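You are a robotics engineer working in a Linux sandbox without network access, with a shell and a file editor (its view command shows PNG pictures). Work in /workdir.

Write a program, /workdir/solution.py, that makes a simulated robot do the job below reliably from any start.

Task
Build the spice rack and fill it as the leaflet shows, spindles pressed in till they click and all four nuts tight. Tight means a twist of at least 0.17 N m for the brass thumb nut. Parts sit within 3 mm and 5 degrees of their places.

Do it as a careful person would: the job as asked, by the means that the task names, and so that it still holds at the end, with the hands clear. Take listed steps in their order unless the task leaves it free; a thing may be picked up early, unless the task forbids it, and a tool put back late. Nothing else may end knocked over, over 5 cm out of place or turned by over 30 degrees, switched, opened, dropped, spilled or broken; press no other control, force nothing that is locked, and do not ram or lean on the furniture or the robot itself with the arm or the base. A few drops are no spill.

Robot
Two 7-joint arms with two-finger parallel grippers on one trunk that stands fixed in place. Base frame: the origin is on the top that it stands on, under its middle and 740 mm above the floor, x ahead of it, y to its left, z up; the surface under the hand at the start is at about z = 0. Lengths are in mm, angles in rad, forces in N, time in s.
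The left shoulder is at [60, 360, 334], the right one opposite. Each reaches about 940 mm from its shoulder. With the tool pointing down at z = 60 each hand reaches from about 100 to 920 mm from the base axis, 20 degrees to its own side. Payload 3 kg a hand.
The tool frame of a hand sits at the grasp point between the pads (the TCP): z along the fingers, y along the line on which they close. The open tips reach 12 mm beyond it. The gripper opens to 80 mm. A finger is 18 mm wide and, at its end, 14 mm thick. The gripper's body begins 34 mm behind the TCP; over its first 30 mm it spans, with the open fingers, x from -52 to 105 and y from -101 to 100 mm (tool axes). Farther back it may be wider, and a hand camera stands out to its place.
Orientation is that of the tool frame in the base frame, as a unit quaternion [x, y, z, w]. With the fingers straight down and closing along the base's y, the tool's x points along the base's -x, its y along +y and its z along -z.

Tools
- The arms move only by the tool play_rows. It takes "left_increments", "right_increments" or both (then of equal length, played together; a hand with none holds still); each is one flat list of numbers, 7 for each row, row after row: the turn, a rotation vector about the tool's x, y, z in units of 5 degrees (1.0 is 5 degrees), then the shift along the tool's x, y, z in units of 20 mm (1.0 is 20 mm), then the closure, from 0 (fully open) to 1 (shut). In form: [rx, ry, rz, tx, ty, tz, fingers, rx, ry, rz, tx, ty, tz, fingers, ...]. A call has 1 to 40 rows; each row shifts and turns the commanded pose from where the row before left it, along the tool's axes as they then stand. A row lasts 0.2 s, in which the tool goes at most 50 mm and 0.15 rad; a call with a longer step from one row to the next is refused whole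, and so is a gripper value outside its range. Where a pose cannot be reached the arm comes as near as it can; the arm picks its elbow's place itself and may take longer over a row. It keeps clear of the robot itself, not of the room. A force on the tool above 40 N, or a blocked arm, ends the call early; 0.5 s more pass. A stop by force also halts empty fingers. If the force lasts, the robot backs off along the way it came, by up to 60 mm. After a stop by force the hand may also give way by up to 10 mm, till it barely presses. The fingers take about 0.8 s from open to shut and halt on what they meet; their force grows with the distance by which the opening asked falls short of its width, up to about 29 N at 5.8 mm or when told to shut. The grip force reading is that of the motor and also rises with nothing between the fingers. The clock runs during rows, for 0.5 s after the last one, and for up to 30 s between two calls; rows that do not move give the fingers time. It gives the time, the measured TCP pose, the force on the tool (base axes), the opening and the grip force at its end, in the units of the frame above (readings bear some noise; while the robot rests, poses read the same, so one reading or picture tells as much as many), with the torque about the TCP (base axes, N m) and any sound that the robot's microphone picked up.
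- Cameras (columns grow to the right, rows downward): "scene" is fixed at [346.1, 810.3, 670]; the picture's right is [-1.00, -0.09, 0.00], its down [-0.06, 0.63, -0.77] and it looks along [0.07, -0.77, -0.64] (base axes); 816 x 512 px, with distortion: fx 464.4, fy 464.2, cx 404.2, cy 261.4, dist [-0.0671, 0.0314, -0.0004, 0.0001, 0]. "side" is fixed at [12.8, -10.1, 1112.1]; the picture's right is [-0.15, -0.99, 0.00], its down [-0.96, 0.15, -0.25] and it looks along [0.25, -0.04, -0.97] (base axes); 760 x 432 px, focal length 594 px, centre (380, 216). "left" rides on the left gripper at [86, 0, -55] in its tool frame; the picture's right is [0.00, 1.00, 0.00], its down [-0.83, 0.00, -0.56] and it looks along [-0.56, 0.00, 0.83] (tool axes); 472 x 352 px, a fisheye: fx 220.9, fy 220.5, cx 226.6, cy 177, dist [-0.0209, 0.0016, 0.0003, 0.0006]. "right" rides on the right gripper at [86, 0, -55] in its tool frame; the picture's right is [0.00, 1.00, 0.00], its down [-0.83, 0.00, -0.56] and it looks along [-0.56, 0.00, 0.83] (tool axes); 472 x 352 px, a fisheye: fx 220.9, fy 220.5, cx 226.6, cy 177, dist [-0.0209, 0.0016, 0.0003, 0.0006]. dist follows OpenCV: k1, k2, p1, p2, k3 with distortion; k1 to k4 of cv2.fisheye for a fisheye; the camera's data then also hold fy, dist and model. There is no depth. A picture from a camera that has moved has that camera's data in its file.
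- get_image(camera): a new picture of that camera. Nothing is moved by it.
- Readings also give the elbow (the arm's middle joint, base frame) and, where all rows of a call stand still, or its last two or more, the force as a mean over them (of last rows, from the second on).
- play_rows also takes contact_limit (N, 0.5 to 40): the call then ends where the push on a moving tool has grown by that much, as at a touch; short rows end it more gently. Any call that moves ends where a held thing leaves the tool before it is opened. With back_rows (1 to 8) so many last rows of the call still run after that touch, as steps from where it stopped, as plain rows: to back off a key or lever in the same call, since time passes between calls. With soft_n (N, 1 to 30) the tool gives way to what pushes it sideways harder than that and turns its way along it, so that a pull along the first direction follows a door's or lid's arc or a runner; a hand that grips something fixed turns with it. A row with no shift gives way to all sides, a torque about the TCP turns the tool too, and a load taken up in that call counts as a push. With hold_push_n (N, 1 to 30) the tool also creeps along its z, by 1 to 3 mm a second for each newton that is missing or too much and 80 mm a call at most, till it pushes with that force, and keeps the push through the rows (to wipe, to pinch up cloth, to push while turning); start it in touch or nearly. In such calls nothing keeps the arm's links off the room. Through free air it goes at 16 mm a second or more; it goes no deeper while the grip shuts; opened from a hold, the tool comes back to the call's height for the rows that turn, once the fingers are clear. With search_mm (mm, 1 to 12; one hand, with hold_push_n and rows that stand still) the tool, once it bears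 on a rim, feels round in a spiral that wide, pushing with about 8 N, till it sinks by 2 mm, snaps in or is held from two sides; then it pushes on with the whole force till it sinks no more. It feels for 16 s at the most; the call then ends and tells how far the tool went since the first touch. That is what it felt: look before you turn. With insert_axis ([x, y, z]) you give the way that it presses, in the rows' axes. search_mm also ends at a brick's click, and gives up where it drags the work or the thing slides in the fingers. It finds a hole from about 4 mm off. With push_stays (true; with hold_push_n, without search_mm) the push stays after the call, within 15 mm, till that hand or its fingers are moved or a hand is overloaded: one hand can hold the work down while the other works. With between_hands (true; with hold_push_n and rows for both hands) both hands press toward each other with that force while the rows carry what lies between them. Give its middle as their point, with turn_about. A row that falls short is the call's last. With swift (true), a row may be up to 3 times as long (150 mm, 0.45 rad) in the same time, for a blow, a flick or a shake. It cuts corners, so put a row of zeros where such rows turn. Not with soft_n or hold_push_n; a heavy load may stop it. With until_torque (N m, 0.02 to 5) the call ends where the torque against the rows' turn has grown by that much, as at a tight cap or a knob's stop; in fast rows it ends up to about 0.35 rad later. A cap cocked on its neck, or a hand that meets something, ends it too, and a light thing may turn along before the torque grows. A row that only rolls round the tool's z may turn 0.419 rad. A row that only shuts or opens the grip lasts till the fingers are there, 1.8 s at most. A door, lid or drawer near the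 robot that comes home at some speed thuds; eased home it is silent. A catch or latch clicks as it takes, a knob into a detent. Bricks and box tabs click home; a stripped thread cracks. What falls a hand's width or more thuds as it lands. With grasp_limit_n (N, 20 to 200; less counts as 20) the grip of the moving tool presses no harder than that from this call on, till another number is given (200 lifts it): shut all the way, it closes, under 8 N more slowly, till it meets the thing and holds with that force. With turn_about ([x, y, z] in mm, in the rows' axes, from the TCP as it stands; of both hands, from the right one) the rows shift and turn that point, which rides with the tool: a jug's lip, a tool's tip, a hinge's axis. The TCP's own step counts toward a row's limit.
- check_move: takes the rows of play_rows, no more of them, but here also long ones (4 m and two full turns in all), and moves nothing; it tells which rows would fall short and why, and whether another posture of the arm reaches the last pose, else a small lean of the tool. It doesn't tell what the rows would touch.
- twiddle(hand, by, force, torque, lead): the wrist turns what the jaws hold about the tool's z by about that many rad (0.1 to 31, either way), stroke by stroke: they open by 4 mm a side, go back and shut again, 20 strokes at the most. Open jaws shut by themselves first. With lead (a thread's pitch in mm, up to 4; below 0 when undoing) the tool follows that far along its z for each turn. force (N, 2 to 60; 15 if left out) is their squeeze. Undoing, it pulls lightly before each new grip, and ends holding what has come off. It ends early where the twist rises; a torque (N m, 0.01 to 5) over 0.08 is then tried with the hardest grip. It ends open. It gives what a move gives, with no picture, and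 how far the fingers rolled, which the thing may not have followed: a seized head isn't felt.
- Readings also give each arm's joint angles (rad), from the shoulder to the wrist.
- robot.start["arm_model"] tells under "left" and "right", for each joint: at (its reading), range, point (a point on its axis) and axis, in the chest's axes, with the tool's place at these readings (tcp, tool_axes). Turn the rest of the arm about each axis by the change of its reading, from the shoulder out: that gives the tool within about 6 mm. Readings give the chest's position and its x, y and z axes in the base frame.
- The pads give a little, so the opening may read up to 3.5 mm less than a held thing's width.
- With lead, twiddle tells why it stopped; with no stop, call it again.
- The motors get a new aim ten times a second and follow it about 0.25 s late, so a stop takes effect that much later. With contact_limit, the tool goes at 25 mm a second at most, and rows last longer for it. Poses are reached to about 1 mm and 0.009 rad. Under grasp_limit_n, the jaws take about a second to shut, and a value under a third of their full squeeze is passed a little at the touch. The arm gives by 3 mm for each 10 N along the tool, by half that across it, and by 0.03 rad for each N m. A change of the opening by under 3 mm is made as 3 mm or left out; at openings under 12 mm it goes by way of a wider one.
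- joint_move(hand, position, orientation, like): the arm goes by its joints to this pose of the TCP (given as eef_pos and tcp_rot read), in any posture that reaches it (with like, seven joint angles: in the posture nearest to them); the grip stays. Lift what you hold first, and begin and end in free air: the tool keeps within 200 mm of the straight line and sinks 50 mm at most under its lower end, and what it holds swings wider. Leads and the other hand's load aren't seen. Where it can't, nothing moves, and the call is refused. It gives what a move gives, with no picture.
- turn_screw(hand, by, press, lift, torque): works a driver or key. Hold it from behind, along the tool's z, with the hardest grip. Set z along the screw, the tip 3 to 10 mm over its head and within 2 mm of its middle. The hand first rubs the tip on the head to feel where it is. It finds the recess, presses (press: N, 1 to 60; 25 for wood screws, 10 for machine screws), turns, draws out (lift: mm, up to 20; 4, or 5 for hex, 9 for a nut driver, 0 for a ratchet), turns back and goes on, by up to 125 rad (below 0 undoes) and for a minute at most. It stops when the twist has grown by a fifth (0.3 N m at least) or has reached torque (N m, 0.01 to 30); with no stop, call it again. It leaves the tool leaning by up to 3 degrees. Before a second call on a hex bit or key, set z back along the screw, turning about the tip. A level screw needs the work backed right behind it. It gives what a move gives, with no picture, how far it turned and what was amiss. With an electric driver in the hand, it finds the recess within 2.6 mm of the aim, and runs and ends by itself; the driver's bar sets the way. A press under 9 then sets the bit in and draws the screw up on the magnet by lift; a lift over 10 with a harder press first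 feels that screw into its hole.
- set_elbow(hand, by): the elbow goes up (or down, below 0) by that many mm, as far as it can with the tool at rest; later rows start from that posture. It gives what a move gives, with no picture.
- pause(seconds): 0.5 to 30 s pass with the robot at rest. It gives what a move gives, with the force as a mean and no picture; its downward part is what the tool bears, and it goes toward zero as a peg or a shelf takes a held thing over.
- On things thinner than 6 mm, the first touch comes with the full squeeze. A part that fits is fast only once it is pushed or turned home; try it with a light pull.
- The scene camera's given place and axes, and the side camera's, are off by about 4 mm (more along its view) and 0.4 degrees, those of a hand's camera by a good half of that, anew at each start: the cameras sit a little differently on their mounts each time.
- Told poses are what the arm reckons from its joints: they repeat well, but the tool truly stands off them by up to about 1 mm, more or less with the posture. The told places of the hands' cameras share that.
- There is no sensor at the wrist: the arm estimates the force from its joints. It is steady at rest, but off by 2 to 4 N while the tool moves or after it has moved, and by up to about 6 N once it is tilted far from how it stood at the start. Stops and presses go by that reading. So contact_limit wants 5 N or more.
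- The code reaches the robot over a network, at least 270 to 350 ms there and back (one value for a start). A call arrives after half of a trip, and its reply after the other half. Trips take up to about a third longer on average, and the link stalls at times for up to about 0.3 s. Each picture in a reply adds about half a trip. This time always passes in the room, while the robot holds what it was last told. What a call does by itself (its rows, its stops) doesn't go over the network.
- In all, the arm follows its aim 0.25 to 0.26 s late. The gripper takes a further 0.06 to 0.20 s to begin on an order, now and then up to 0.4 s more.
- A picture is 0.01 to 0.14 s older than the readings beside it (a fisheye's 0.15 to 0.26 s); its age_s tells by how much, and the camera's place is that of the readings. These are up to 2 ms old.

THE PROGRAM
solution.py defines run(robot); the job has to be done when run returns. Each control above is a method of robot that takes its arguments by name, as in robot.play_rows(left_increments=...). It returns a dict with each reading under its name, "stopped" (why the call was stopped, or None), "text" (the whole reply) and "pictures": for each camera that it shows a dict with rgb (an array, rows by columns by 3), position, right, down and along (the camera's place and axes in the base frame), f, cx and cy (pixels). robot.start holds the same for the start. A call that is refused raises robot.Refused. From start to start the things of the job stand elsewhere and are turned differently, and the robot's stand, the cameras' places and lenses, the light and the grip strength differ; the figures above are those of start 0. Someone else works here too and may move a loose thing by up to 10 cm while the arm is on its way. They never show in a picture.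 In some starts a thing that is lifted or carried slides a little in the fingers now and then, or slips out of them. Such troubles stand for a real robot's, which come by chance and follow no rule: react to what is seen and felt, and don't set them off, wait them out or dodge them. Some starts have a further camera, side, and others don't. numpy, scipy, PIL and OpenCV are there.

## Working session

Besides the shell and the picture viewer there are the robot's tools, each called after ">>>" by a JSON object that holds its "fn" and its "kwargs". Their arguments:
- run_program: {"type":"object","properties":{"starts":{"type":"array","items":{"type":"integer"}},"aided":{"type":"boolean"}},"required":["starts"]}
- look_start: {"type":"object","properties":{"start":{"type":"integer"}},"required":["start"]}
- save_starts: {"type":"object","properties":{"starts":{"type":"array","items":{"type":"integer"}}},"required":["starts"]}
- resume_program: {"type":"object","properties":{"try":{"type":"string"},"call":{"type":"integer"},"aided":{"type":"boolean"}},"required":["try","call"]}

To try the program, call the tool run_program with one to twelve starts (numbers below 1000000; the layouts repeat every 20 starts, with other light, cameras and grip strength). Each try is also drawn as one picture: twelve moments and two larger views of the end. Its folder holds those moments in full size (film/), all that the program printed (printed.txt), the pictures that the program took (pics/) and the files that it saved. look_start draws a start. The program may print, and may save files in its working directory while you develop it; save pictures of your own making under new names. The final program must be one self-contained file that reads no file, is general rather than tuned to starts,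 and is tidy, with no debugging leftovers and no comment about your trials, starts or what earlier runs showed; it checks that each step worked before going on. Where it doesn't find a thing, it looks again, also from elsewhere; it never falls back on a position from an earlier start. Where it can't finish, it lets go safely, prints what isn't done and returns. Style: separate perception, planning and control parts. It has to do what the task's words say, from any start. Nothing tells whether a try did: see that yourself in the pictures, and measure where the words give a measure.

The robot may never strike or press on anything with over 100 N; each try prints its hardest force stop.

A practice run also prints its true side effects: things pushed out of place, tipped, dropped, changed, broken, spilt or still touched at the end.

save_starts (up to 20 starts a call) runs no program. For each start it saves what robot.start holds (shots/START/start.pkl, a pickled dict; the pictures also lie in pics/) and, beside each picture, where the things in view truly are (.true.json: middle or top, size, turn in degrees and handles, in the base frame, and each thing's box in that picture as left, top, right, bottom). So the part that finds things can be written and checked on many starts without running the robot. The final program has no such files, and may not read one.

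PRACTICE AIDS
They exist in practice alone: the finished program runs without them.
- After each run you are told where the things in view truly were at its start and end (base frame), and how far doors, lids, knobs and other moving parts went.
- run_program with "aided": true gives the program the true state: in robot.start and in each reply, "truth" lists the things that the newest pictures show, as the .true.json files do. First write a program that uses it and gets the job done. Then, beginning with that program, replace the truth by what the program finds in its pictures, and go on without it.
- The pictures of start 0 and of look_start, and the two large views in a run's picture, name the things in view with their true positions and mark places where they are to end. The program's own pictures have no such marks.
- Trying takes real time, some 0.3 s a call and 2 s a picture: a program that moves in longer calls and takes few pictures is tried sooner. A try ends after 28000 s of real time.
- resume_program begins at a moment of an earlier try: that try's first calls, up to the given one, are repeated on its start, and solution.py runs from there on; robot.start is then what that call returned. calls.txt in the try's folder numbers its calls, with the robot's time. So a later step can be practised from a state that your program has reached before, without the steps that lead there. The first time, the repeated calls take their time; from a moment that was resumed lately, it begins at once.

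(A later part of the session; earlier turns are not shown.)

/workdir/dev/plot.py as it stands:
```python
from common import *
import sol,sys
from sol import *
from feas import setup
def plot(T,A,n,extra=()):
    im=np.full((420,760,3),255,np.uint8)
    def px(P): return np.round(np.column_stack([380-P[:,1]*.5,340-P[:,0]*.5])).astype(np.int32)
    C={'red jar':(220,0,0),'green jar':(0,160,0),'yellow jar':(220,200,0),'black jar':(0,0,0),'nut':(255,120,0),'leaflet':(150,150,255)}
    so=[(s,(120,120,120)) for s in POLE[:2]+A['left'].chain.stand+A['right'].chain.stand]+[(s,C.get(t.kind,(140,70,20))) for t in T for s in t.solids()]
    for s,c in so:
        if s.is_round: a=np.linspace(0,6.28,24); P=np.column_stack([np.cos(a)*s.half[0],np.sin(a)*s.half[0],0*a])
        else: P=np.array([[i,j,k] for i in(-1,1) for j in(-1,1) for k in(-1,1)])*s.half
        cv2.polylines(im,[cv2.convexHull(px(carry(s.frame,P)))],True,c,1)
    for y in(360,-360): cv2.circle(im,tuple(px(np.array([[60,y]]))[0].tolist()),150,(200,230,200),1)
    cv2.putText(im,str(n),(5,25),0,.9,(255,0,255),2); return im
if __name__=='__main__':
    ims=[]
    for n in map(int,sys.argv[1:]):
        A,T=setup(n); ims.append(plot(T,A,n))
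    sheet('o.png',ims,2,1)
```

```bash
cd /workdir; sed -n 330,640p src/f_grasps.py
```

```text
            if any(option and option.cost < 5 for option in options):
                break
        return cheapest(options)

    def eased(self, transfer, things):
        """The transfer, unless it is hard to begin and a rough hold gets one of the things clear more easily."""
        if transfer and transfer.start.cost < 3:
            return transfer
        return cheapest([transfer] + [self.aside(thing, holds=rough_holds(thing)) for thing in things])

    def relay(self, things, goal, seat, bound):
        """A first leg to a free spot from where a second leads to the goal, if the two cost less than the bound."""
        best, (count, easy) = None, (6, 1.5) if things[0].stance == UPRIGHT else (25, 2.5)
        for spot in self.free_spots(things[0], things[0].bearing, count):
            second = self.transfer([Thing(things[0].kind, spot)], goal, seat, things)
            first = second and second.cost < bound - 1.5 and self.transfer(things, spot)
            if first and first.cost + second.cost + 1.5 < bound:
                best, bound = first, first.cost + second.cost + 1.5
                if max(second.start.cost, first.end.cost) < easy:
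                    break
        return best

    def clearing(self, things, goals, seat=None, shun=()):
        """A transfer that takes a loose thing out of the way, so that one of the things gets to one of the goals."""
        places = [thing.frame for thing in things] + goals[:1]
        distances = {other: min(other.solids()[0].distance(place[:3, 3]) for place in places)
                     for other in self.bench.loose()}
        ways = [(goals[0], seat, None)]
        ways += [(goal, None, hold) for goal in goals[1:] for hold in [None, *rough_holds(things[0])]]
        for other in sorted(distances, key=distances.get):
            if other not in things and distances[other] < 240:
                if any(self.transfer(things, goal, its_seat, [other], hold) for goal, its_seat, hold in ways):
                    radius = max(distances[other] + 50, 130)
                    kept_free = [cylinder(radius, (0, 50), None, *place[:2, 3]) for place in places]
                    best = self.aside(other, [*shun, *kept_free])
                    if best:
                        return best
        return None

    def righting(self, thing, seat):
        """A transfer that gets a toppled part a step nearer to its seat.

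        A flat board is first stood on its end. A nut that is upside down is let go on its rim, and falls on its side.
        """
        bearing = np.eye(4)
        if thing.support:
            return self.aside(thing)
        if thing.kind in BOARDS and thing.stance == FLAT:
            bearing = STANCES[thing.kind][ON_END]
        elif thing.stance == UPSIDE_DOWN:
            bearing = NUT_ON_ITS_RIM
        if is_upright(bearing) and thing.kind in ('nut', *UNSTEADY):
            goals = [self.bench.shelf.frame @ seat.place]
            direct = self.transfer([thing], goals[0], seat)
        else:
            goals, seat = self.free_spots(thing, bearing, 2), None
            direct = self.aside(thing, bearing=bearing, holds=[hold_for(thing)])
        if not goals or direct and max(direct.start.cost, direct.end.cost) < 3:
            return direct
        return (self.eased(self.relay([thing], goals[0], seat, direct.cost if direct else np.inf) or direct, [thing])
                or self.clearing([thing], goals[:1] + self.free_spots(thing, thing.bearing, 2), seat))

    def next_transfer(self, seat):
        """What to do next so that the seat gets its part.

        What lies on the shelf has to go first, even if the back board has to come out again for that.
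        """
        board, = self.bench.of('back board')
        for thing in self.bench.things:
            if thing.support is self.bench.shelf and thing.stance != UPRIGHT:
                return self.aside(thing) or (self.aside(board) if board.support is thing.support else None)
        things = [thing for thing in self.bench.of(seat.kind) if not thing.fitted and not thing.missing]
        things = [thing for thing in things if thing.support is self.bench.shelf] or things
        for thing in [thing for thing in things if thing.stance != UPRIGHT]:
            things.remove(thing)
            transfer = self.righting(thing, seat)
            if transfer:
                return transfer
        if not things:
            return None
        goal = self.bench.shelf.frame @ seat.place
        direct = self.transfer(things, goal, seat)
        if direct and direct.cost < 3 or things[0].seat is seat or seat.kind in UNSTEADY:
            return direct or self.clearing(things, [goal], seat)
        return (self.eased(self.relay(things, goal, seat, direct.cost if direct else np.inf) or direct, things)
                or self.clearing(things, [goal] + self.free_spots(things[0], np.eye(4), 2), seat))

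    def effort(self, seat, frame):
        """How hard a seat would be to work at on a shelf at the frame, with no loose part in the way."""
        shelf, things, hold = self.bench.shelf, self.bench.of(seat.kind), HOLDS[seat.kind]
        without = self.bench.loose() + [thing for thing in self.bench.things if thing.seat is seat]
        place, shelf.place = shelf.place, frame
        if seat.kind in UNSTEADY:
            transfer = self.transfer(things, frame @ seat.place, seat, without)
            cost = transfer.cost if transfer else np.inf
        else:
            easy = hold.costs < 0.7
            cost = min(stop.cost + extra for arm in self.arms for extra, stop in zip(hold.costs[easy], self.stops(
                arm, Thing(seat.kind), hold, frame @ seat.place, hold.grasps[easy], hold.loose, seat, without)))
        shelf.place = place
        return cost

    def hardship(self, frame, seats, bound):
        """How hard the rack would be to build on a shelf at the frame; infinite once that passes the bound."""
        total = 0.0
        for seat in seats[11:7:-1] + seats[5::-1]:
            total += max(self.effort(seat, frame) - 1.5, 0)
            if total >= bound:
                return np.inf
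        return total

    def hardest_nuts_first(self, seats):
        """The seats in an order that allows for the rack's wandering while the nuts are turned."""
        nuts = [seat for seat in seats if seat.kind == 'nut']
        nuts.sort(key=lambda seat: self.effort(seat, self.bench.shelf.frame))
        return [nuts.pop() if seat.kind == 'nut' else seat for seat in seats]

    def slide(self, seats):
        """A hold on a rail and a step to slide the rack by, if the nut that is due is hard to turn where it stands."""
        shelf = self.bench.shelf
        effort = self.effort(seats[0], shelf.frame) if seats[0].kind == 'nut' else 0
        if effort < 4:
            return None
        steps = [shift(*spin[:2, 0] * length) for length in (30, 60) for spin in spins(8)]
        steps = [step for step in steps if self.has_room(shelf, step @ shelf.frame)
                 and self.effort(seats[0], step @ shelf.frame) < effort - 2]
        transfer = cheapest(self.transfer([rail], rail.frame) for rail in self.bench.things if 'rail' in rail.kind)
        if not steps or not transfer:
            return None
        totals = [sum(min(self.effort(seat, step @ shelf.frame), 10) for seat in seats) for step in steps]
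        return transfer, steps[np.argmin(totals)]

    def _ways_out(self, thing):
        """The headings and steps by which a thing in a tight place can be pushed to a roomier one, the best first."""
        spheres, ways = thing.bulk.moved(thing.frame).spheres(), []
        for heading in yaw_of(self.bench.shelf.frame) + np.arange(24) * np.pi / 12:
            steps = np.array([shift(*length * turn(z=heading)[:2, 0]) for length in range(0, 200, 20)])
            centres, radii = carry_each(steps, spheres[:, :3]), spheres[:, 3]
            gaps = gap_to_solids(centres, radii, self.bench.surroundings(thing))
            rooms = np.minimum(gaps, 60) + np.minimum(gap_to_solids(centres, radii + 90, self.bench.fixed), 60)
            over_edge = np.maximum(np.abs(centres[..., 1]) - TABLE_HALF_WIDTH, 100 - centres[..., 0]).max(1)
            free = (np.minimum.accumulate(gaps) > min(gaps[0], 0) - 2) & (over_edge <= max(over_edge[0], -20))
            ways += [(5 * i - rooms[i], heading, steps[:i + 1]) for i in np.flatnonzero(free & (rooms > rooms[0] + 20))]
        return [(heading, steps) for _, heading, steps in sorted(ways, key=lambda way: way[0])]

    def shove(self, kind):
        """A place for the fingertips behind a loose part that no grasp gets at, and a step to push it into the open."""
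        for thing in [thing for thing in self.bench.loose() if thing.kind == kind]:
            space = self.space(self.arms[0], thing, alone=True)
            for heading, steps in self._ways_out(thing):
                for hold in pushers(thing, heading):
                    for step in steps:
                        gaps = space.hand_gaps(step @ thing.frame @ hold.grasps, hand_spheres(hold.wide))
                        hold.costs[gaps < 1.4] = np.inf
                    transfer = self.transfer([thing], steps[-1] @ thing.frame, hold=hold)
                    if transfer:
                        return transfer, steps[-1]
        return None

    def better_site(self, seats):
        """Where the shelf has to go for the hands to get at it, or None if it may stay."""
        shelf, best = self.bench.shelf, None
        bound = self.hardship(shelf.frame, seats, np.inf) - 4
        note(f'hardship {bound + 4:.1f}', 2)
        for site in self.sites(8) if bound > 0 else ():
            bother = sum(map(bother_of_moving, self.in_the_way(site)))
            if bother < bound and self.transfer([shelf], site, without=self.bench.loose()):
                hardship = bother + self.hardship(site, seats, bound - bother)
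                note(f'  site {np.round(site[:2, 3])} {np.degrees(yaw_of(site)):.0f} {bother:.1f} {hardship:.1f}', 3)
                if hardship < bound:
                    best, bound = site, hardship - 1
        return best

    def towards_site(self, site):
        """What to do next so that the shelf gets to the site."""
        shelf = self.bench.shelf
        shun = [shelf.shape[0].grown(15).moved(site)]
        for thing in self.in_the_way(site):
            return (self.aside(thing, shun)
                    or self.clearing([thing], self.free_spots(thing, thing.bearing, 2, shun), shun=shun))
        return self.transfer([shelf], site) or self.clearing([shelf], [site], shun=shun)

    def hemmed_in(self, seats):
        """A transfer that takes a part away from where the growing rack would shut it in."""
        bench = self.bench
        loose = bench.loose()
        for thing in loose:
            if bench.shelf.solids()[0].distance(thing.frame[:3, 3]) < 140:
                hold = hold_for(thing)
                earlier = seats[:[seat.kind for seat in seats].index(thing.kind)]
                rack = [Thing(seat.kind, seat.place, bench.shelf) for seat in earlier]
                bench.things += rack
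                later = min(stop.cost + extra for arm in self.arms for extra, stop in zip(
                    hold.costs, self.stops(arm, thing, hold, thing.frame, hold.grasps, hold.wide, None, loose)))
                del bench.things[-len(rack):]
                if later > 3.5:
                    best = self.aside(thing)
                    if best and best.cost < later - 1:
                        return best
        return None


# ======================================================================================================
# Planning: travel and places to look from
# ======================================================================================================

UNSEEN = [box((-100, 800), 2000, (0, 130)), box((440, 800), 2000, (0, 270))]
LOOKOUTS = [(170, 50), (400, 90), (400, 330), (350, 560), (130, 650)]
FURTHER_LOOKOUTS = [(280, -40), (470, 200), (280, 220), (300, 430), (480, 470), (240, 660), (0, 620)]
LOOKOUT_HEIGHT = 420.0


class Navigator:
    """Finds routes for the arms, and postures from which to look."""

    def __init__(self, bench):
        self.bench, self.random = bench, np.random.default_rng(0)

    def space(self, arm):
        unseen = UNSEEN if self.bench.leaflet.missing else []
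        return Space(arm.chain, arm.other.chain, self.bench.solids() + unseen, arm.other.body())

    def route(self, arm, goal):
        """Keeps above the height of all parts and well clear of everything, as far as there is a way to."""
        high, hand = self.space(arm), arm.hand()
        lowest = (arm.chain.spheres([arm.posture, goal], hand)[1][..., 2] - hand[:, 3]).min()
        if lowest > CEILING - 18:
            high.things.append(box((-200, 800), 2000, (0, CEILING - 25)))
        for space, margins in ((high, (25, 30, 15)), (self.space(arm), (20, 25, 8)), (self.space(arm), (12, 16, 2))):
            route = space.route(arm.posture, goal, hand, margins, self.random)
            if route:
                return route
        return None

    def step_clear(self, arm):
        """A pose beside the tool's that takes its load farther from the robot's base, if there is need and a way."""
        space, hand = self.space(arm), arm.hand()
        load = np.concatenate([solid.spheres() for solid in arm.held()])
        tools = np.array([shift(*length * spin[:2, 0]) @ arm.aim for length in (0, 30) for spin in spins(12)][11:])
        rooms = gap_to_solids(carry_each(tools, load[:, :3]), load[:, 3], self.bench.fixed)
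        usable = (rooms[0] < 30) & (rooms > rooms[0] + 10)
        for height in (0, 70):
            postures, reached = arm.chain.solve(raised(tools, height), np.tile(arm.posture, (len(tools), 1)))
            usable &= reached & np.isfinite(space.strain(postures, hand))
            usable &= space.hand_gaps(raised(tools, height), hand) > 8
        return tools[np.where(usable, rooms, 0).argmax()] if usable.any() else None

    def ways_aside(self, arm, postures, hand):
        """Postures for the other arm that leave room for these, the best first; none if there is room."""
        def room(spheres):
            return min(gap_to_spheres(*spheres_of, spheres[None, :, :3], spheres[:, 3]).min(), 130)

        other = arm.other
        spheres_of = np.concatenate(arm.chain.spheres(postures, hand), 1), np.append(arm.chain.body[:, 3], hand[:, 3])
        rests = resting_postures(other.chain)
        rooms = np.array([room(other.chain.filled(rest, other.hand())) for rest in rests])
        if other.tool[2, 3] > 380 and room(other.body()) > rooms.max() - 8:
            return []
        return rests[np.argsort(4 * np.arange(len(rests)) - rooms)]

    def lookouts(self):
        """Two rounds of spots to look from; the second differs each time."""
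        return LOOKOUTS, FURTHER_LOOKOUTS + self.random.uniform(-35, 35, np.shape(FURTHER_LOOKOUTS))

    def lookout(self, arm, x, y):
        """A posture that has the camera look straight down from high above a spot, or None."""
        heading = np.arctan2(y - arm.chain.shoulder[1], x - arm.chain.shoulder[0])
        turns = np.array([0, 0.8, -0.8])
        tools = [[on_table(x, y, heading + np.pi / 2 + angle, LOOKOUT_HEIGHT) @ turn(x=np.pi) @ inverse(arm.lens.seat)]
                 for angle in turns]
        postures, strains = self.space(arm).reach(tools, arm.hand())
        best = (strains + np.abs(turns)).argmin()
        return postures[best, 0] if np.isfinite(strains[best]) else None

    def _ease(self, space, postures, hand):
        return space.strain(postures, hand) + 2 * shortfall(space.gaps(postures, hand)[0], 10, 20)

    def round_of(self, arm, frame):
        """Four postures above a thing that differ only by the wrist's turn."""
        space, hand, chain = self.space(arm), arm.hand(), arm.chain
        space.other = None
        heading = np.arctan2(*(frame[:2, 3] - chain.shoulder[:2])[::-1])
        choices = np.array(list(itertools.product((0, 70, -70), (0, 70, -70), (0, 0.3, -0.3, 0.55))))
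        tools = [[on_table(*frame[:2, 3], heading, 160 + 60 * abs(tilt)) @ shift(x, y) @ DOWN @ turn(y=tilt)]
                 for x, y, tilt in choices]
        postures, strains = space.reach(tools, hand)
        rounds = np.repeat(postures, 4, 1)
        rounds[..., 6] = (chain.low[6] + chain.high[6]) / 2 + np.array([-2.2, -0.75, 0.75, 2.2])
        costs = (strains + self._ease(space, rounds.reshape(-1, 7), hand).reshape(-1, 4).max(1)
                 + np.abs(choices) @ (0.01, 0.01, 2))
        return rounds[costs.argmin()] if np.isfinite(costs.min()) else []

    def side_view(self, arm, posture, target):
        """A posture near the given one from which the camera sees a point from another side, or None."""
        space, chain = self.space(arm), arm.chain
        choices = np.array(list(itertools.product((1.57, -1.57, 1.05, -1.05, 2.1, -2.1), (0, 60))))
        tools = np.array([raised(chain.forward(posture)[0], height) @ turn(z=angle) for angle, height in choices])
        seeds = posture + np.outer(choices[:, 0], np.eye(7)[6]) * chain.roll_sense
        postures, reached = chain.solve(tools, np.clip(seeds, chain.low, chain.high))
        eyes = (tools @ arm.lens.seat)[:, :3, 3]
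        hidden = [nearest_hit(eye, unit(target - eye)[None], space.things)[0] < np.linalg.norm(target - eye) - 30
                  for eye in eyes]
        costs = (self._ease(space, postures, arm.hand()) + np.abs(np.abs(choices[:, 0]) - 1.57) + choices[:, 1] / 200
                 + 0.15 * posture_distance(postures, arm.posture) + 1.5 * np.array(hidden))
        costs[~reached] = np.inf
        return postures[costs.argmin()] if np.isfinite(costs.min()) else None
```

```bash
cd /workdir; cat dev/nt.sh dev/ov.sh; ls runs | grep ^050; for s in 207 216; do echo == $s; grep -n -E "INJECT|SETBACK|Stopped" runs/050_start$s/notes.txt | cut -c1-170; done
```

```text
#!/bin/bash
# nt.sh RUN FROM TO [WIDTH] [keep spots]
grep -v "${5:-spot }" /workdir/runs/$1/notes.txt | awk -F'[][ ]' -v a=$2 -v b=$3 '$2>=a && $2<=b' | sed 's/the commanded pose is now the measured one//; s/(the readings are from after the stop)//; s/approached as far as the arm can//; s/(1 is at the shoulder)//; s/  */ /g; s/doubt \[[^]]*\]//; s/fingers rolled/rolled/' | cut -c1-${4:-170} | uniq
#!/bin/bash
cd /workdir; grep -H "SETBACK\|GAVE\|Traceback\|LOAD MOVED\|slide by" runs/$1_start*/notes.txt | sed 's/runs.[0-9]*_start//; s/.notes.txt//; s/; the commanded.*//; s/SETBACK //; s/the \(left\|right\) arm did not get there: stopped/\1/; s/ [0-9]*s\]/]/; s/(\(left\|right\) hand): //; s/the held thing left the tool/SLIP/; s/the way down is not as planned/replan/' | cut -c1-110 | awk -F: '{k=$1; $1=""; a[k]=a[k] $0 ";"} END{for(k in a) print k, a[k]}' | sort -n
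050_start205
050_start206
050_start207
050_start208
050_start209
050_start210
050_start211
050_start212
050_start213
050_start214
050_start215
050_start216
== 207
48:[89 192s] SETBACK the jaws did not close on the nut
56:[100 221s] SETBACK the way down is not as planned
121:[228 491s] INJECT end board at [391. 241. 155.]
123:[232 497s] SETBACK stopped: injected drop
201:[444 1088s] INJECT nut at [422.  85. 147.]
203:[448 1095s] SETBACK stopped: injected drop
260:[574 1690s] SETBACK a pose was out of reach of the left arm
275:[580 1726s] SETBACK a pose was out of reach of the left arm
279:[585 1759s] SETBACK a pose was out of reach of the left arm
281:[586 1760s] SETBACK the left arm finds no way
285:[590 1799s] SETBACK a pose was out of reach of the left arm
289:[595 1832s] SETBACK a pose was out of reach of the left arm
293:[600 1865s] SETBACK a pose was out of reach of the left arm
== 216
67:[138 287s] INJECT spindle at [ 442. -474.  162.]
69:[141 292s] SETBACK stopped: injected drop
91:[291 585s] SETBACK the way down is not as planned
108:[326 658s] INJECT spindle at [ 397. -455.  162.]
109:[329 662s] SETBACK stopped: injected drop
115:[337 679s] SETBACK the jaws did not close on the spindle
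131:[465 932s] SETBACK there is no place for the spindle
132:[465 932s] SETBACK there is no place for the spindle
133:[465 932s] SETBACK there is no place for the spindle
134:[465 932s] SETBACK there is no place for the spindle
135:[465 932s] SETBACK there is no place for the spindle
154:[505 1016s] INJECT end board at [ 369. -248.  161.]
155:[509 1023s] SETBACK stopped: injected drop
226:[732 1495s] INJECT nut at [ 246. -113.  135.]
228:[736 1501s] SETBACK stopped: injected drop
280:[839 2017s] INJECT nut at [458.   5. 140.]
282:[843 2024s] SETBACK stopped: injected drop
293:[889 2127s] INJECT nut at [444. -37. 161.]
295:[893 2134s] SETBACK stopped: injected drop
327:[966 2346s] SETBACK the way down is not as planned
358:[1034 2674s] SETBACK no hand gets the nut to its place
359:[1034 2674s] SETBACK no hand gets the nut to its place
360:[1034 2674s] SETBACK no hand gets the nut to its place
361:[1034 2674s] SETBACK no hand gets the nut to its place
362:[1034 2674s] SETBACK no hand gets the nut to its place
363:[1034 2674s] SETBACK no hand gets the nut to its place
364:[1034 2674s] SETBACK no hand gets the nut to its place
378:[1070 2780s] INJECT yellow jar at [ 458. -241.  193.]
380:[1073 2785s] SETBACK stopped: injected drop
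405:[1182 3026s] INJECT green jar at [ 404. -228.  199.]
407:[1186 3032s] SETBACK stopped: injected drop
```

```bash
cd /workdir; dev/nt.sh 050_start207 440 620 200; echo; dev/nt.sh 050_start216 320 480 200
```

```text
[440 1082s] grip 19.7 miss [ 0.5 -0.5 0.4]
[444 1088s] INJECT nut at [422. 85. 147.]
[445 1090s] play_rows: heard: thud
[448 1095s] SETBACK stopped: injected drop
[480 1154s] areas [(0, -164, 378), (1, -164, 321), (2, -164, 334), (3, 105, 350)]
[480 1154s] nut by right cost 0.8 stance 0 tilt 0.0>0.0 x 0
[489 1175s] areas [(0, -164, 1051), (0, -164, 1051), (1, 104, 899), (1, -167, 867), (2, -106, 911), (2, -159, 907), (3, 105, 898), (3, -164, 903)]
[489 1175s] nut pose 0 tilt 0.0 0.85
[492 1186s] grip 20.8 miss [ 0.2 -0.2 0. ]
[500 1201s] load z -2.1 pitch 0.0 0.61>1.00 n54
[503 1208s] down [-0. 0.4 5.7]
[505 1272s] twiddle: rolled: 16.005 | strokes: 7
[505 1272s] nut 16.0 [ 0.3 -2.1 0.7]
[507 1332s] twiddle: rolled: 16.005 | strokes: 7
[507 1332s] nut 16.0 [ 1.4 -2.9 0.6]
[509 1370s] twiddle: rolled: 6.091 | strokes: 5 | stopped: torque
[509 1370s] nut 6.1 [-0.4 -1.1 1.4]
[511 1384s] twiddle: rolled: 0.035 | strokes: 2 | stopped: torque
[512 1385s] nut by right cost 1.3 stance 0 tilt 0.4>0.4 x 0 to [440. 100.]
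[519 1401s] nut pose 0 tilt 0.0 1.07
[522 1413s] grip 21.0 miss [-0.1 -0.2 -0.1]
[530 1425s] load z -1.5 pitch -0.0 1.00>1.00 n8
[533 1434s] down [-0.2 -0.1 -0.1]
[535 1437s] nut by left cost 0.1 stance 0 tilt 0.0>0.0 x 0
[544 1454s] nut pose 0 tilt 0.0 0.79
[547 1465s] grip 21.0 miss [ 0.3 -0.9 -0.2]
[555 1477s] load z -1.9 pitch 0.0 0.89>1.00 n49
[558 1485s] down [-0.4 -0.2 5.8]
[560 1538s] twiddle: rolled: 16.005 | strokes: 6
[560 1538s] nut 16.0 [ 0.1 2. -0.2]
[562 1599s] twiddle: rolled: 16.005 | strokes: 6
[562 1599s] nut 16.0 [2.1 4.2 2.4]
[564 1636s] twiddle: rolled: 5.864 | strokes: 4 | stopped: torque
[564 1636s] nut 5.9 [-0.6 3.4 0.7]
[566 1650s] twiddle: rolled: 0.035 | strokes: 2 | stopped: torque
[567 1652s] nut by left cost 11.3 stance 0 tilt 0.9>0.9 x 4 to [440. 100.]
[572 1686s] REFUSED joint_move it found no way there; nothing moved
[573 1688s] play_rows: left hand out of reach, : row 4 (row 4: the arm would meet the robot's body; short by 16.0 mm and 0.017 rad)
[574 1690s] SETBACK a pose was out of reach of the left arm
[575 1691s] nut by left cost 11.4 stance 0 tilt 0.9>0.9 x 4 to [440. 100.]
[577 1719s] REFUSED joint_move it found no way there; nothing moved
[578 1722s] play_rows: left hand out of reach, : row 9 (row 9: the arm would meet the robot's body; short by 7.0 mm and 0.017 rad)
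[579 1722s] areas [(0, 0, 777), (0, 0, 777), (1, -73, 700), (1, -1, 704), (2, -75, 691), (2, 5, 694), (3, -89, 818), (3, 0, 818)]
[579 1722s] nut pose 1 tilt 0.0 0.26
[580 1726s] play_rows: left hand out of reach, : row 1 (row 1: the arm would meet the robot's body; short by 8.0 mm and 0.017 rad)
[580 1726s] SETBACK a pose was out of reach of the left arm
[581 1730s] nut by left cost 11.7 stance 0 tilt 0.9>0.9 x 4 to [440. 100.]
[583 1756s] REFUSED joint_move it found no way there; nothing moved
[584 1757s] play_rows: left hand out of reach, : row 3 (row 3: the arm would meet the robot's body; short by 13.0 mm and 0.0 rad)
[585 1759s] SETBACK a pose was out of reach of the left arm
[586 1760s] nut by left cost 11.8 stance 0 tilt 0.9>0.9 x 4 to [440. 100.]
[586 1760s] SETBACK the left arm finds no way
[586 1760s] nut by left cost 12.0 stance 0 tilt 0.9>0.9 x 4 to [440. 100.]
[588 1792s] REFUSED joint_move it found no way there; nothing moved
[589 1797s] play_rows: left hand out of reach, : row 20 (row 20: the arm would meet the robot's body; short by 10.0 mm and 0.017 rad)
[590 1799s] SETBACK a pose was out of reach of the left arm
[590 1799s] nut by left cost 12.0 stance 0 tilt 0.9>0.9 x 4 to [440. 100.]
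[593 1822s] REFUSED joint_move it found no way there; nothing moved
[594 1829s] play_rows: left hand out of reach, : row 30 (row 30: the arm would meet the robot's body; short by 12.0 mm and 0.035 rad)
[595 1832s] SETBACK a pose was out of reach of the left arm
[595 1832s] nut by left cost 12.0 stance 0 tilt 0.9>0.9 x 4 to [440. 100.]
[598 1858s] REFUSED joint_move it found no way there; nothing moved
[599 1862s] play_rows: left hand out of reach, : row 15 (row 15: the arm would meet the robot's body; short by 11.0 mm and 0.017 rad)
[600 1865s] SETBACK a pose was out of reach of the left arm
[600 1865s] GAVE UP nut: a pose was out of reach of the left arm
[600 1865s] red jar by left cost 1.2 stance 0 tilt 0.2>0.2 x 0
[611 1888s] grip 43.5 miss [-0.1 0.3 0.8]
[619 1902s] load z -1.6 pitch -0.0 1.00>1.00 n12

[323 653s] grip 12.9 miss [ 0.2 -0.5 -0.1]
[326 658s] INJECT spindle at [ 397. -455. 162.]
[329 662s] SETBACK stopped: injected drop
[330 664s] spindle by right cost 0.7 stance 0 tilt 0.0>0.0 x 0
[337 679s] grip 0.0
[337 679s] SETBACK the jaws did not close on the spindle
[454 906s] loose on shelf 0.19 [134. -37. 18.] [0. 0. 1.]
[454 906s] loose on holder 0.36 [-17. 24. 22.] [-0.13 0.99 0. ]
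[454 906s] spindle by right cost 4.2 stance 1 tilt 0.5>0.5 x -10 to [480. 26.]
[463 928s] grip 12.6 miss [ 2.8 0.3 -4. ]
[465 932s] SETBACK there is no place for the spindle
[465 932s] GAVE UP spindle: there is no place for the spindle
[466 936s] spindle by right cost 1.0 stance 0 tilt 0.2>0.2 x 0
[474 952s] grip 12.9 miss [-0.2 -0.2 0.2]
```

```bash
cd /workdir; cat src/g_control.py; cat dev/common.py | head -120; cat dev/u1.py
```

```text
# ======================================================================================================
# Control
# ======================================================================================================

class Setback(Exception):
    """A step did not work; it may be tried again after a new look. `weight` tells how many attempts that uses up."""
    weight = 1.0


class Refusal(Setback):
    """The robot would not make a move, or not all of it."""


class Arm:
    """One arm: its readings, its moves and its camera."""

    def __init__(self, robot, name, readings):
        self.robot, self.name, self.readings = robot, name, readings
        model = robot.start['arm_model'][name]
        self.chain = Chain(model, np.array(robot.start['chest position'], float))
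        self.lens = Lens(robot.start['pictures'][name], self.tool)
        self.aim = self.tool
        self.closure = 0.0
        self.other, self.sounds = None, []
        self.load, self.hold, self.taken_from = None, None, None

    def reading(self, name):
        return np.array(self.readings[f'{self.name}_{name}'], float)

    @property
    def tool(self):
        return pose(self.reading('eef_pos'), Rotation.from_quat(self.reading('tcp_rot')).as_matrix())

    @property
    def posture(self):
        return self.reading('joint angles')

    @property
    def opening(self):
        return float(self.reading('opening'))

    def hand(self):
        """The hand and what it holds, as spheres in the tool frame."""
        return np.concatenate([hand_spheres(self.opening)] + [solid.spheres() for solid in self.held()])

    def held(self):
        return self.load.solids() if self.load else []

    def body(self):
        return self.chain.filled(self.posture, self.hand())

    def call(self, control, **arguments):
        try:
            reply = getattr(self.robot, control)(**arguments)
        except self.robot.Refused as refusal:
            raise Refusal(f'{control} was refused: {refusal}')
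        self.readings.update(reply)
        self.sounds.append(str(reply.get('heard') or ''))
        return reply

    def heard_click(self):
        return any('snap' in sound or 'click' in sound for sound in self.sounds)

    def play(self, poses, **options):
        """Leads the tool through the poses, one row each; tells whether a touch that the options ask for ended that."""
        for first in range(0, len(poses), 40):
            rows = []
            for goal in poses[first:first + 40]:
                step = inverse(self.aim) @ goal
                rows += [*rotation_vector(step[:3, :3]) / np.radians(5), *step[:3, 3] / 20, self.closure]
                self.aim = goal
            reply = self.call('play_rows', **{f'{self.name}_increments': [float(v) for v in rows]}, **options)
            distance, angle = apart(self.aim, self.tool)
            fell_short = 'out of reach' in reply['text'] and (distance > 2.5 or angle > 0.03)
            if reply['stopped'] or fell_short:
                self.aim = self.tool
                reason = reply['stopped']
                if options and reason and 'held thing' not in reason and 'blocked' not in reason:
                    return True
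                raise self._failure(reply)
        return False

    def line(self, goal, step=30.0, **options):
        """Moves the tool straight to a pose, by at most `step` in each row; tells what `play` tells."""
        start = self.aim
        spin = rotation_vector(start[:3, :3].T @ goal[:3, :3])
        count = int(max(apart(start, goal)[0] / step, np.linalg.norm(spin) / 0.12)) + 1
        shares = np.arange(1, count + 1) / count
        return self.play([pose(start[:3, 3] + s * (goal[:3, 3] - start[:3, 3]), (start @ turn(*s * spin))[:3, :3])
                          for s in shares], **options)

    def follow(self, postures):
        """Goes by the joints through the postures, in legs that keep the tool near their chords.

        A leg that cannot be finished is gone back along, so that the arm is not left in a tight place.
        """
        for goal in postures:
            start = self.posture
            path = self.chain.forward(np.linspace(start, goal, 9))[:, :3, 3]
            bow = np.linalg.norm(path - np.linspace(path[0], path[-1], 9), axis=1).max()
            legs = np.linspace(start, goal, int(max(np.sqrt(bow / 45), np.abs(goal - start)[:6].max() / 1.6)) + 2)
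            for before, posture in zip(legs, legs[1:]):
                try:
                    self._swing(posture)
                except Setback:
                    self.chain.failed.append(self.posture)
                    with suppress(Setback):
                        self._swing(before)
                    raise

    def _swing(self, posture):
        """Makes a joint move, or the same way by rows if that is refused."""
        tool, reply = self.chain.forward(posture)[0], {'stopped': None}
        try:
            reply = self.call('joint_move', hand=self.name, position=tool[:3, 3].tolist(), like=posture.tolist(),
                              orientation=Rotation.from_matrix(tool[:3, :3]).as_quat().tolist())
            self.aim = tool
        except Refusal:
            way = self.chain.forward(np.linspace(self.posture, posture, 60))
            pace = max(apart(*pair)[0] / 25 + apart(*pair)[1] / 0.12 for pair in zip(way, way[1:]))
            with suppress(Refusal):
                self.play(way[::-max(int(1 / max(pace, 0.01)), 1)][::-1])
        distance, angle = apart(tool, self.tool)
        if reply['stopped'] or distance > 8 or angle > 0.08:
            self.aim = self.tool
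            raise self._failure(reply)

    def _failure(self, reply):
        if reply['stopped']:
            return Setback(f'the {self.name} arm did not get there: {reply["stopped"]}')
        return Refusal(f'a pose was out of reach of the {self.name} arm')

    def open_to(self, width):
        self.closure = float(np.clip(1 - width / 80, 0, 1))
        self.play([self.aim])

    def look(self):
        picture = self.call('get_image', camera=self.name)['pictures'][self.name]
        own = self.body()[:(self.chain.links <= 3).sum()]
        return View(picture, self.lens, self.tool, self.opening, np.concatenate([own, self.other.body()]), self.held())

    def feel_in(self, push, radius):
        """Feels round in a spiral for the hole that the held thing rests beside."""
        self.play([self.aim] * 2, hold_push_n=push, search_mm=radius, insert_axis=(-self.aim[2, :3]).tolist())
        self.aim = self.tool

    def quarter_roll(self):
        """Turns the hand about its own axis, the way that the wrist has more room."""
        way = np.sign(self.chain.low[6] + self.chain.high[6] - 2 * self.posture[6]) * self.chain.roll_sense
        self.line(self.aim @ turn(z=way * np.pi / 2))

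    def twiddle(self, by, torque, **options):
        """Turns what stands between the jaws; tells why that was stopped, if it was, and how far the fingers rolled."""
        reply = self.call('twiddle', hand=self.name, by=by, torque=torque, **options)
        self.aim, self.closure = self.tool, 1 - self.opening / 80
        return reply['stopped'] or '', abs(float(reply.get('fingers rolled') or 0))
import pickle, json, glob, numpy as np, cv2
from PIL import Image
def load(s): return pickle.load(open(f'/workdir/shots/{s}/start.pkl','rb'))
def truth(s):
    T={}
    for f in glob.glob(f'/workdir/shots/{s}/pics/*.true.json'):
        for t in json.load(open(f))['things']:
            T[(t['name'],tuple(t['centre']))]=t
    return sorted(T.values(),key=lambda t:t['name'])
def save(name,img,scale=1):
    if scale!=1: img=cv2.resize(img,None,fx=scale,fy=scale,interpolation=cv2.INTER_CUBIC)
    Image.fromarray(np.ascontiguousarray(img).astype(np.uint8)).save('/workdir/dev/'+name)
import os
def pic(run,n):
    f=sorted(glob.glob(f'/workdir/runs/{run}*/pics/{n:03d}_*.png'))[0] if isinstance(n,int) else glob.glob(f'/workdir/runs/{run}*/pics/{n}.png')[0]
    d=json.load(open(f[:-4]+'.json')); d={k:(np.array(v) if isinstance(v,list) else v) for k,v in d.items()}
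    d['rgb']=np.array(Image.open(f).convert('RGB')); return d
def sheet(name,ims,cols=2,scale=2,labels=None):
    ims=[cv2.resize(i,None,fx=scale,fy=scale,interpolation=cv2.INTER_CUBIC) for i in ims]
    if labels:
        for i,l in zip(ims,labels): cv2.putText(i,str(l),(3,18),0,0.6,(255,0,255),2)
    H=max(i.shape[0] for i in ims);W=max(i.shape[1] for i in ims)
    ims=[np.pad(i,((0,H-i.shape[0]),(0,W-i.shape[1]),(0,0))) for i in ims]
    while len(ims)%cols: ims.append(ims[0]*0)
    save(name,np.vstack([np.hstack(ims[i:i+cols]) for i in range(0,len(ims),cols)]))
def project(c,P):
    P=np.asarray(P,float)-c['position']
    x,y,z=P@c['right'],P@c['down'],P@c['along']
    if c.get('model')=='fisheye':
        r=np.hypot(x,y)+1e-12; th=np.arctan2(r,z); k=c['dist']; t2=th*th
        s=th*(1+t2*(k[0]+t2*(k[1]+t2*(k[2]+t2*k[3]))))/r
        a,b=x*s,y*s
    else:
        a,b=x/z,y/z
        if 'dist' in c:
            k1,k2,p1,p2,k3=c['dist']; r2=a*a+b*b; m=1+r2*(k1+r2*(k2+r2*k3))
            a,b=a*m+2*p1*a*b+p2*(r2+2*a*a), b*m+p1*(r2+2*b*b)+2*p2*a*b
    return np.stack([c['cx']+c['f']*a,c['cy']+c.get('fy',c['f'])*b],-1)
def plane(c,o,u,v,ur,vr,res):
    U,V=np.meshgrid(np.arange(ur[0],ur[1],res),np.arange(vr[1],vr[0],-res))
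    P=np.array(o)+U[...,None]*np.array(u)+V[...,None]*np.array(v)
    q=project(c,P).astype(np.float32)
    return cv2.remap(c['rgb'],q[...,0],q[...,1],cv2.INTER_CUBIC)
def top(c,x,y,yaw,z,ur,vr,res,grid=10):
    a=np.radians(yaw); im=plane(c,[x,y,z],[np.cos(a),np.sin(a),0],[-np.sin(a),np.cos(a),0],ur,vr,res)
    if grid:
      for u in range(int(np.ceil(ur[0]/grid))*grid,ur[1],grid):
        for v in range(int(np.ceil(vr[0]/grid))*grid,vr[1],grid):
            cv2.circle(im,(int(round((u-ur[0])/res)),int(round((vr[1]-v)/res))),2 if u==0 or v==0 else 1,(0,0,255),-1)
    return im
from scipy.optimize import least_squares
def tri(obs):
    r=least_squares(lambda P:np.concatenate([project(c,P)-np.array(u) for c,u in obs]),[300,0,50.])
    return np.round(r.x,1),np.round(np.abs(r.fun).max(),1)
def onz(c,u,z):
    r=least_squares(lambda P:project(c,[P[0],P[1],z])-np.array(u),c['position'][:2]+c['along'][:2]*100); return np.round(r.x,1)
def stream(f):
    out=[]; f=open(f,'rb')
    while True:
        try: out.append(pickle.load(f))
        except Exception: return out
def log(run):
    if os.path.exists(f'/workdir/runs/{run}/log.stream'): o=stream(f'/workdir/runs/{run}/log.stream'); return o[0],o[1:]
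    return pickle.load(open((glob.glob(f'/workdir/runs/{run}/log.pkl') or glob.glob(f'/workdir/runs/{run}*/log.pkl'))[0],'rb'))
def pics(run):
    return [list(r['pictures'].values())[0] for n,k,r in log(run)[1] if n=='get_image']
def views(run):
    import sol
    st,items=log(run); rd=dict(st)
    if 'arm_model' not in st or len(st['pictures'])<2:
        import re; st=log(re.findall(r"^_resume\('(\w+)'",open(f'/workdir/runs/{run}/solution.py').read(),re.M)[0])[0]; now=rd; rd=dict(st)
    else: now={}
    class R: start=st
    A={h:sol.Arm(R,h,rd) for h in('left','right')}; V=[]; A['left'].other=A['right']; A['right'].other=A['left']; rd.update(now)
    for i,(n,k,r) in enumerate(items):
        if isinstance(r,str): continue
        rd.update(r)
        if n=='get_image' and k['camera'] in A:
            a=A[k['camera']]; v=sol.View(r['pictures'][a.name],a.lens,a.tool,a.opening,np.concatenate([a.body()[:(a.chain.links<=3).sum()],a.other.body()])); v.name=a.name; v.call=i+1; v.truth=r.get('truth'); V.append(v)
    return V,A,st
def draw(v,solids,others=(),scale=2,reach=3):
    import sol
    im=cv2.resize(v.rgb,None,fx=scale,fy=scale,interpolation=cv2.INTER_CUBIC)
    e=sol.Edges(v,list(solids),list(others)+v.hand(loaded=False),reach,{})
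    m=e.misses(np.eye(4),None)
    for p,f,d in zip(v.pixels(e.points),e.found,m):
        cv2.circle(im,tuple(np.round((p+.5)*scale-.5).astype(int).tolist()),1,(0,255,0) if f and abs(d)<1.2 else (255,0,0) if f else (0,0,255),-1)
    return im
def rect(v,F,ur,vr,res,grid=10):
    "picture on the plane xy of frame F"
    import sol
    U,W=np.meshgrid(np.arange(ur[0],ur[1],res),np.arange(vr[1],vr[0],-res))
    q=v.pixels(sol.carry(F,np.stack([U,W,0*U],-1))).astype(np.float32)
    im=cv2.remap(v.rgb,q[...,0],q[...,1],cv2.INTER_CUBIC)
    for u in range(int(np.ceil(ur[0]/grid))*grid,int(ur[1]),grid):
        for w in range(int(np.ceil(vr[0]/grid))*grid,int(vr[1]),grid):
            cv2.circle(im,(int(round((u-ur[0])/res)),int(round((vr[1]-w)/res))),2 if u==0 or w==0 else 1,(0,0,255),-1)
    return im
def fitdims(make,p0,views,others=(),rounds=4,reach=(6,3,2,2)):
    "make(p)->solids; fits p by edges"
    import sol
    p=np.array(p0,float)
    for r in reach:
        S=make(p); E=[]
        for v in views:
            for i,s in enumerate(S):
                if s.colour is None: continue
                rest=[sol.Solid(x.frame,x.half,x.is_round,None) if j!=i else x for j,x in enumerate(S)]
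                e=sol.Edges(v,rest,list(others)+v.hand(),r,{}); E.append((i,e,s.local(e.points)/s.half))
        def res(q):
            S=make(q)
            return np.concatenate([(e.places-(e.normals*e.view.pixels(sol.carry(S[i].frame,l*S[i].half))).sum(1))[e.found] for i,e,l in E]+[(q-p0)*.02])
        o=least_squares(res,p,loss='cauchy',f_scale=r/4); p=o.x
    return np.round(p,2),round(float(np.median(np.abs(o.fun))),2)
def calibrated(run,S0,last=27):
    import sol
    V,A,st=views(run)
    for h in A:
        vs=[v for v in V if v.name==h and v.call<last and v.eye[2]<300]
        A[h].shelf=sol.Fit(sol.SHAPES['shelf'],S0,vs,[],sol.STANDING,(10,6,3,2,2),calibrate=True).frame
from common import *
import sol,sys
from plot import plot
ims=[]
for a in sys.argv[1:]:
    run,call=a.split('@'); J=job_at(run,int(call))
    ims.append(plot([t for t in J.bench.things if not t.missing],{'left':J.arms[0],'right':J.arms[1]},a))
    print([(t.kind,np.round(t.frame[:2,3]).tolist()) for t in J.bench.things if t.kind=='nut'])
sheet('o.png',ims,2,1)
```

```bash
cd /workdir; sed -n '/^def job_at/,/^def /p' dev/common.py | head -60; dev/nt.sh 050_start216 460 520 200 | tail -32; cat src/e_planning.py
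```

```text
def job_at(run,call):
    "a Job with the bench of the last recorded state up to the call"
    import sol
    st=pickle.load(open(f'/workdir/runs/{run}/log.stream','rb'))
    rec=[r for r in stream(f'/workdir/runs/{run}/states.stream') if r[0]<=call and r[1]!='load'][-1]
    class R: start=st
    J=sol.Job(R); B=J.bench; B.things=[]
    for row in rec[4]:
        kk,p,s,m,f=row[:5]
        t={'leaflet':B.leaflet,'shelf':B.shelf,'holder':B.holder}.get(kk) or sol.Thing(kk); t.place,t.missing,t.fitted=p,m,f
        t.support={'shelf':B.shelf,'holder':B.holder}.get(s); B.things.append(t)
    return J
[463 928s] grip 12.6 miss [ 2.8 0.3 -4. ]
[465 932s] SETBACK there is no place for the spindle
[465 932s] GAVE UP spindle: there is no place for the spindle
[466 936s] spindle by right cost 1.0 stance 0 tilt 0.2>0.2 x 0
[474 952s] grip 12.9 miss [-0.2 -0.2 0.2]
[482 965s] load z -0.7 pitch -0.2 0.94>1.00 n34
[485 974s] down [-0.2 0. 1.5]
[486 976s] play_rows: heard: snap
[486 976s] pushed 0.3
[488 979s] end board by left cost 0.6 stance 0 tilt 0.0>0.0 x 16
[501 1010s] grip 21.8 miss [0. 0. 0.2]
[505 1016s] INJECT end board at [ 369. -248. 161.]
[509 1023s] SETBACK stopped: injected drop


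# ======================================================================================================
# Planning: free space, postures and routes
# ======================================================================================================

POLE = [cylinder(52, (0, 70)), box((-130, 76), 60, (0, 140)),
        cylinder(26, (0, 1000)).moved(shift(z=120) @ turn(y=-0.23))]
WALL = box((725, 900), 4000, (-100, 2000))
LINK, BODY, CAMERA, FINGER = range(4)
FROM_ITSELF, FROM_OTHER_STAND = np.array([14.0, 32.0, 21.0, 6.0]), np.array([14.0, 32.0, 30.0, 6.0])
FROM_POLE, FROM_OTHER_ARM, FROM_OTHER_COLUMN, TCP_FROM_COLUMNS = 6.0, 52.0, 42.0, 130.0


def gap_to_solids(centres, radii, solids):
    """The least gap between any solid and the spheres of each row."""
    gaps = np.full(len(centres), 200.0)
    low, high = centres.min((0, 1)), centres.max((0, 1))
    for solid in solids:
        middle = solid.frame[:3, 3]
        if np.linalg.norm(middle - np.clip(middle, low, high)) - np.linalg.norm(solid.half) < 60 + np.max(radii):
            gaps = np.minimum(gaps, (solid.distance(centres) - radii).min(1))
    return gaps


def gap_to_spheres(centres, radii, others, other_radii):
    squares = ((centres ** 2).sum(-1)[:, :, None] + (others ** 2).sum(-1)[:, None]
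               - 2 * centres @ others.transpose(0, 2, 1))
    return (np.sqrt(np.maximum(squares, 0)) - radii[:, None] - other_radii).min((1, 2))


def shortfall(value, least, ample):
    """Nothing for an ample value, rising to 1 at the least allowed, infinite below that."""
    return np.where(value < least, np.inf, np.clip((ample - value) / (ample - least), 0, 1) ** 2)


def joint_strain(chain, postures):
    """How near postures are to the joints' limits or to one that failed, and how far from a plain elbow-up one.

    Rows pull a wrist that is turned over back towards the plain posture, so such postures are the last resort.
    """
    strain = (shortfall(chain.slack(postures).min(-1), 0.06, 0.3) + shortfall(postures[..., 3], 0.62, 1.0)
              + 0.3 * np.abs(postures[..., [2, 4]]).sum(-1) + 4 * ramp(np.abs(postures[..., 4]), 1.3, 2.0))
    for failed in chain.failed:
        strain = strain + 1.5 * np.exp(-(posture_distance(postures, failed) / 0.45) ** 2)
    return np.where(np.isnan(strain), np.inf, strain)


def posture_distance(first, second):
    return np.linalg.norm((first - second) * (1, 1, 0.8, 0.8, 0.5, 0.5, 0.2), axis=-1)


class Space:
    """What one arm has to keep clear of: things, the table, itself and the other arm."""

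    def __init__(self, chain, other, things, other_spheres=None):
        self.chain, self.things, self.other, self.other_stand = chain, list(things), other_spheres, other.stand
        self.column = [other.stand[1], cylinder(60, (274, 400), x=other.shoulder[0], y=other.shoulder[1])]
        self.axes = [Solid(stand[1].frame, stand[1].half * (0, 0, 1), True) for stand in (chain.stand, other.stand)]

    def hand_gaps(self, tools, hand):
        """Gap from the hand's body and fingers to the things, for tool poses alone."""
        centres = carry_each(tools, hand[:, :3])
        body = hand[:, 2] < -30
        above = (centres[:, body, 2] - hand[body, 3]).min(1)
        return np.minimum(gap_to_solids(centres, hand[:, 3], self.things), above)

    def gaps(self, postures, hand):
        """Gaps of the hand to the room and of the links to the room, and the room to spare within the robot itself."""
        chain = self.chain
        links, tool = chain.spheres(postures, hand)
        radii, far = chain.body[:, 3], chain.links >= 2
        of_hand = np.minimum(gap_to_solids(tool, hand[:, 3], self.things + [WALL]), (tool[..., 2] - hand[:, 3]).min(1))
        of_links = np.minimum(gap_to_solids(links[:, far], radii[far], self.things + [WALL]),
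                              (links[..., 2] - radii).min(1))
        centres, order = np.concatenate([links, tool], 1), np.append(chain.links, np.full(len(hand), 6))
        kinds = np.append(np.full(len(radii), LINK),
                          np.select([hand[:, 2] > -30, hand[:, 0] > 40], [FINGER, CAMERA], BODY))
        radii = np.append(radii, hand[:, 3])
        own, foreign = (radii + np.maximum(margins - chain.leeway, margins[FINGER])[kinds]
                        for margins in (FROM_ITSELF, FROM_OTHER_STAND))
        inner, far, outer = order <= 1, order >= 2, order >= 4
        spare = [gap_to_solids(centres[:, far], own[far], chain.stand),
                 gap_to_solids(centres[:, far], foreign[far], self.other_stand),
                 gap_to_solids(centres[:, far], radii[far] + FROM_POLE, POLE),
                 gap_to_solids(centres[:, far], radii[far] + FROM_OTHER_COLUMN, self.column),
                 gap_to_solids(chain.forward(postures)[:, None, :3, 3], TCP_FROM_COLUMNS, self.axes),
                 gap_to_spheres(centres[:, outer], own[outer], centres[:, inner], radii[inner])]
        if self.other is not None:
            spare.append(gap_to_spheres(centres, radii + FROM_OTHER_ARM, self.other[None, :, :3], self.other[:, 3]))
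        return of_hand, of_links, np.min(spare, 0)

    def strain(self, postures, hand):
        """How awkward each posture is; infinite where it cannot be used."""
        _, of_links, spare = self.gaps(postures, hand)
        return shortfall(of_links, 10, 40) + 2.5 * shortfall(spare, 0, 35) + joint_strain(self.chain, postures)

    def reach(self, strokes, hand):
        """For each stroke (tool poses that follow each other), the easiest postures and their strain."""
        strokes = np.asarray(strokes)
        choices = self.chain.postures_for(strokes[:, 0])
        least = joint_strain(self.chain, choices)
        order = np.argsort(least, 1)
        best = np.zeros(strokes.shape[:2] + (7,))
        strains = np.full(len(strokes), np.inf)
        for ranks in (order[:, :1], order[:, 1:5], order[:, 5:24]):
            which, column = np.nonzero(np.take_along_axis(least, ranks, 1) < strains[:, None] - 0.1)
            postures = choices[which, ranks[which, column]][:, None]
            strain = np.zeros(len(which))
            for index in range(strokes.shape[1]):
                if not len(which):
                    break
                solved, good = self.chain.solve(strokes[which, index], postures[:, -1], 10)
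                good &= np.abs(solved - postures[:, -1]).max(1) < 1.0
                strain = np.maximum(strain, self.strain(solved, hand))
                good &= strain < strains[which]
                postures = np.concatenate([postures, solved[:, None]], 1)[good]
                which, strain = which[good], strain[good]
            for row, found, value in zip(which, postures, strain):
                if value < strains[row]:
                    best[row], strains[row] = found[1:], value
        return best, strains

    def route(self, start, goal, hand, margins, random):
        """Postures that lead from the start to the goal by straight joint moves, or None.

        Away from the two ends the route keeps the margins, which stand for the three kinds of gaps.
        """
        ends = np.array([start, goal])
        at_ends = np.array(self.gaps(ends, hand)).T
        lean = max(np.arccos(-self.chain.forward(ends)[:, 2, 2].clip(-1, 1)).max() + 0.25, 0.9)

        def clear(postures):
            away = np.abs(postures[:, None] - ends).max(2)[:, :, None]
            needed = np.minimum((at_ends - 3 + np.multiply(margins, 2) * away).min(1), margins)
            upright = self.chain.forward(postures)[:, 2, 2] < -np.cos(lean)
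            return (np.array(self.gaps(postures, hand)).T >= needed).all(1) & upright

        def free(first, second):
            return clear(np.linspace(first, second, int(np.abs(second - first).max() / 0.04) + 2)).all()

        if free(start, goal):
            return [goal]
        stops = self._stops(ends, random)
        nodes = np.concatenate([ends, stops[clear(stops)]])
        lengths = posture_distance(nodes[:, None], nodes) + 0.3
        known = set()
        for _ in range(250):
            before = dijkstra(np.where(np.isfinite(lengths), lengths, 0), indices=1, return_predecessors=True)[1]
            path = [0]
            while path[-1] > 1 or len(path) == 1:
                path.append(before[path[-1]])
            if path[-1] < 0:
                return None
            for edge in zip(path, path[1:]):
                if edge not in known and not free(nodes[edge[0]], nodes[edge[1]]):
                    lengths[edge] = lengths[edge[::-1]] = np.inf
                    break
                known.add(edge)
            else:
                return list(nodes[path[1:]])
        return None

    def _stops(self, ends, random):
        """Postures to pass through: above both ends, above the way between them, and round about."""
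        chain = self.chain
        shares = np.concatenate([np.repeat([0, 1], 14), random.uniform(0, 1, 24)])[:, None]
        postures = ends[0] + shares * (ends[1] - ends[0])
        goals = chain.forward(postures)
        goals[:, 2, 3] += np.resize([40, 80, 130, 200, 260], len(goals))
        loose = np.arange(len(goals)) % 14 >= 4
        goals[loose, :2, 3] += random.normal(0, 80, (loose.sum(), 2))
        raised = chain.solve(goals, postures)[0]
        choices = chain.postures_for(goals)
        easy = np.nan_to_num(choices[np.arange(len(goals)), joint_strain(chain, choices).argmin(1)])
        scattered = raised + random.normal(0, 0.25, raised.shape)
        return np.clip(np.concatenate([raised, easy[::2], scattered[::2]]), chain.low + 0.1, chain.high - 0.1)


def resting_postures(chain):
    """High, folded postures in which an arm is out of the other's way."""
    outward = np.sign(chain.shoulder[1]) * chain.sense
    return np.array([[outward * bearing, -0.45, 0, 1.75, 0, 1.6, -0.8] for bearing in (0.6, 0.0, 1.1, 1.6, 2.2, -0.5)])
```

```bash
cd /workdir/dev; OMP_NUM_THREADS=1 python3 u1.py 050_start207@567 050_start216@1034 050_start205@600 050_start213@780
```

```text
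[('nut', [174.0, 330.0]), ('nut', [252.0, 228.0]), ('nut', [328.0, 222.0])]
[('nut', [395.0, -231.0]), ('nut', [319.0, -224.0]), ('nut', [508.0, -0.0]), ('nut', [342.0, 29.0])]
[('nut', [62.0, 111.0]), ('nut', [368.0, 42.0]), ('nut', [427.0, -166.0]), ('nut', [291.0, -118.0])]
[('nut', [203.0, -60.0]), ('nut', [257.0, -62.0]), ('nut', [176.0, -131.0]), ('nut', [440.0, -149.0])]
```

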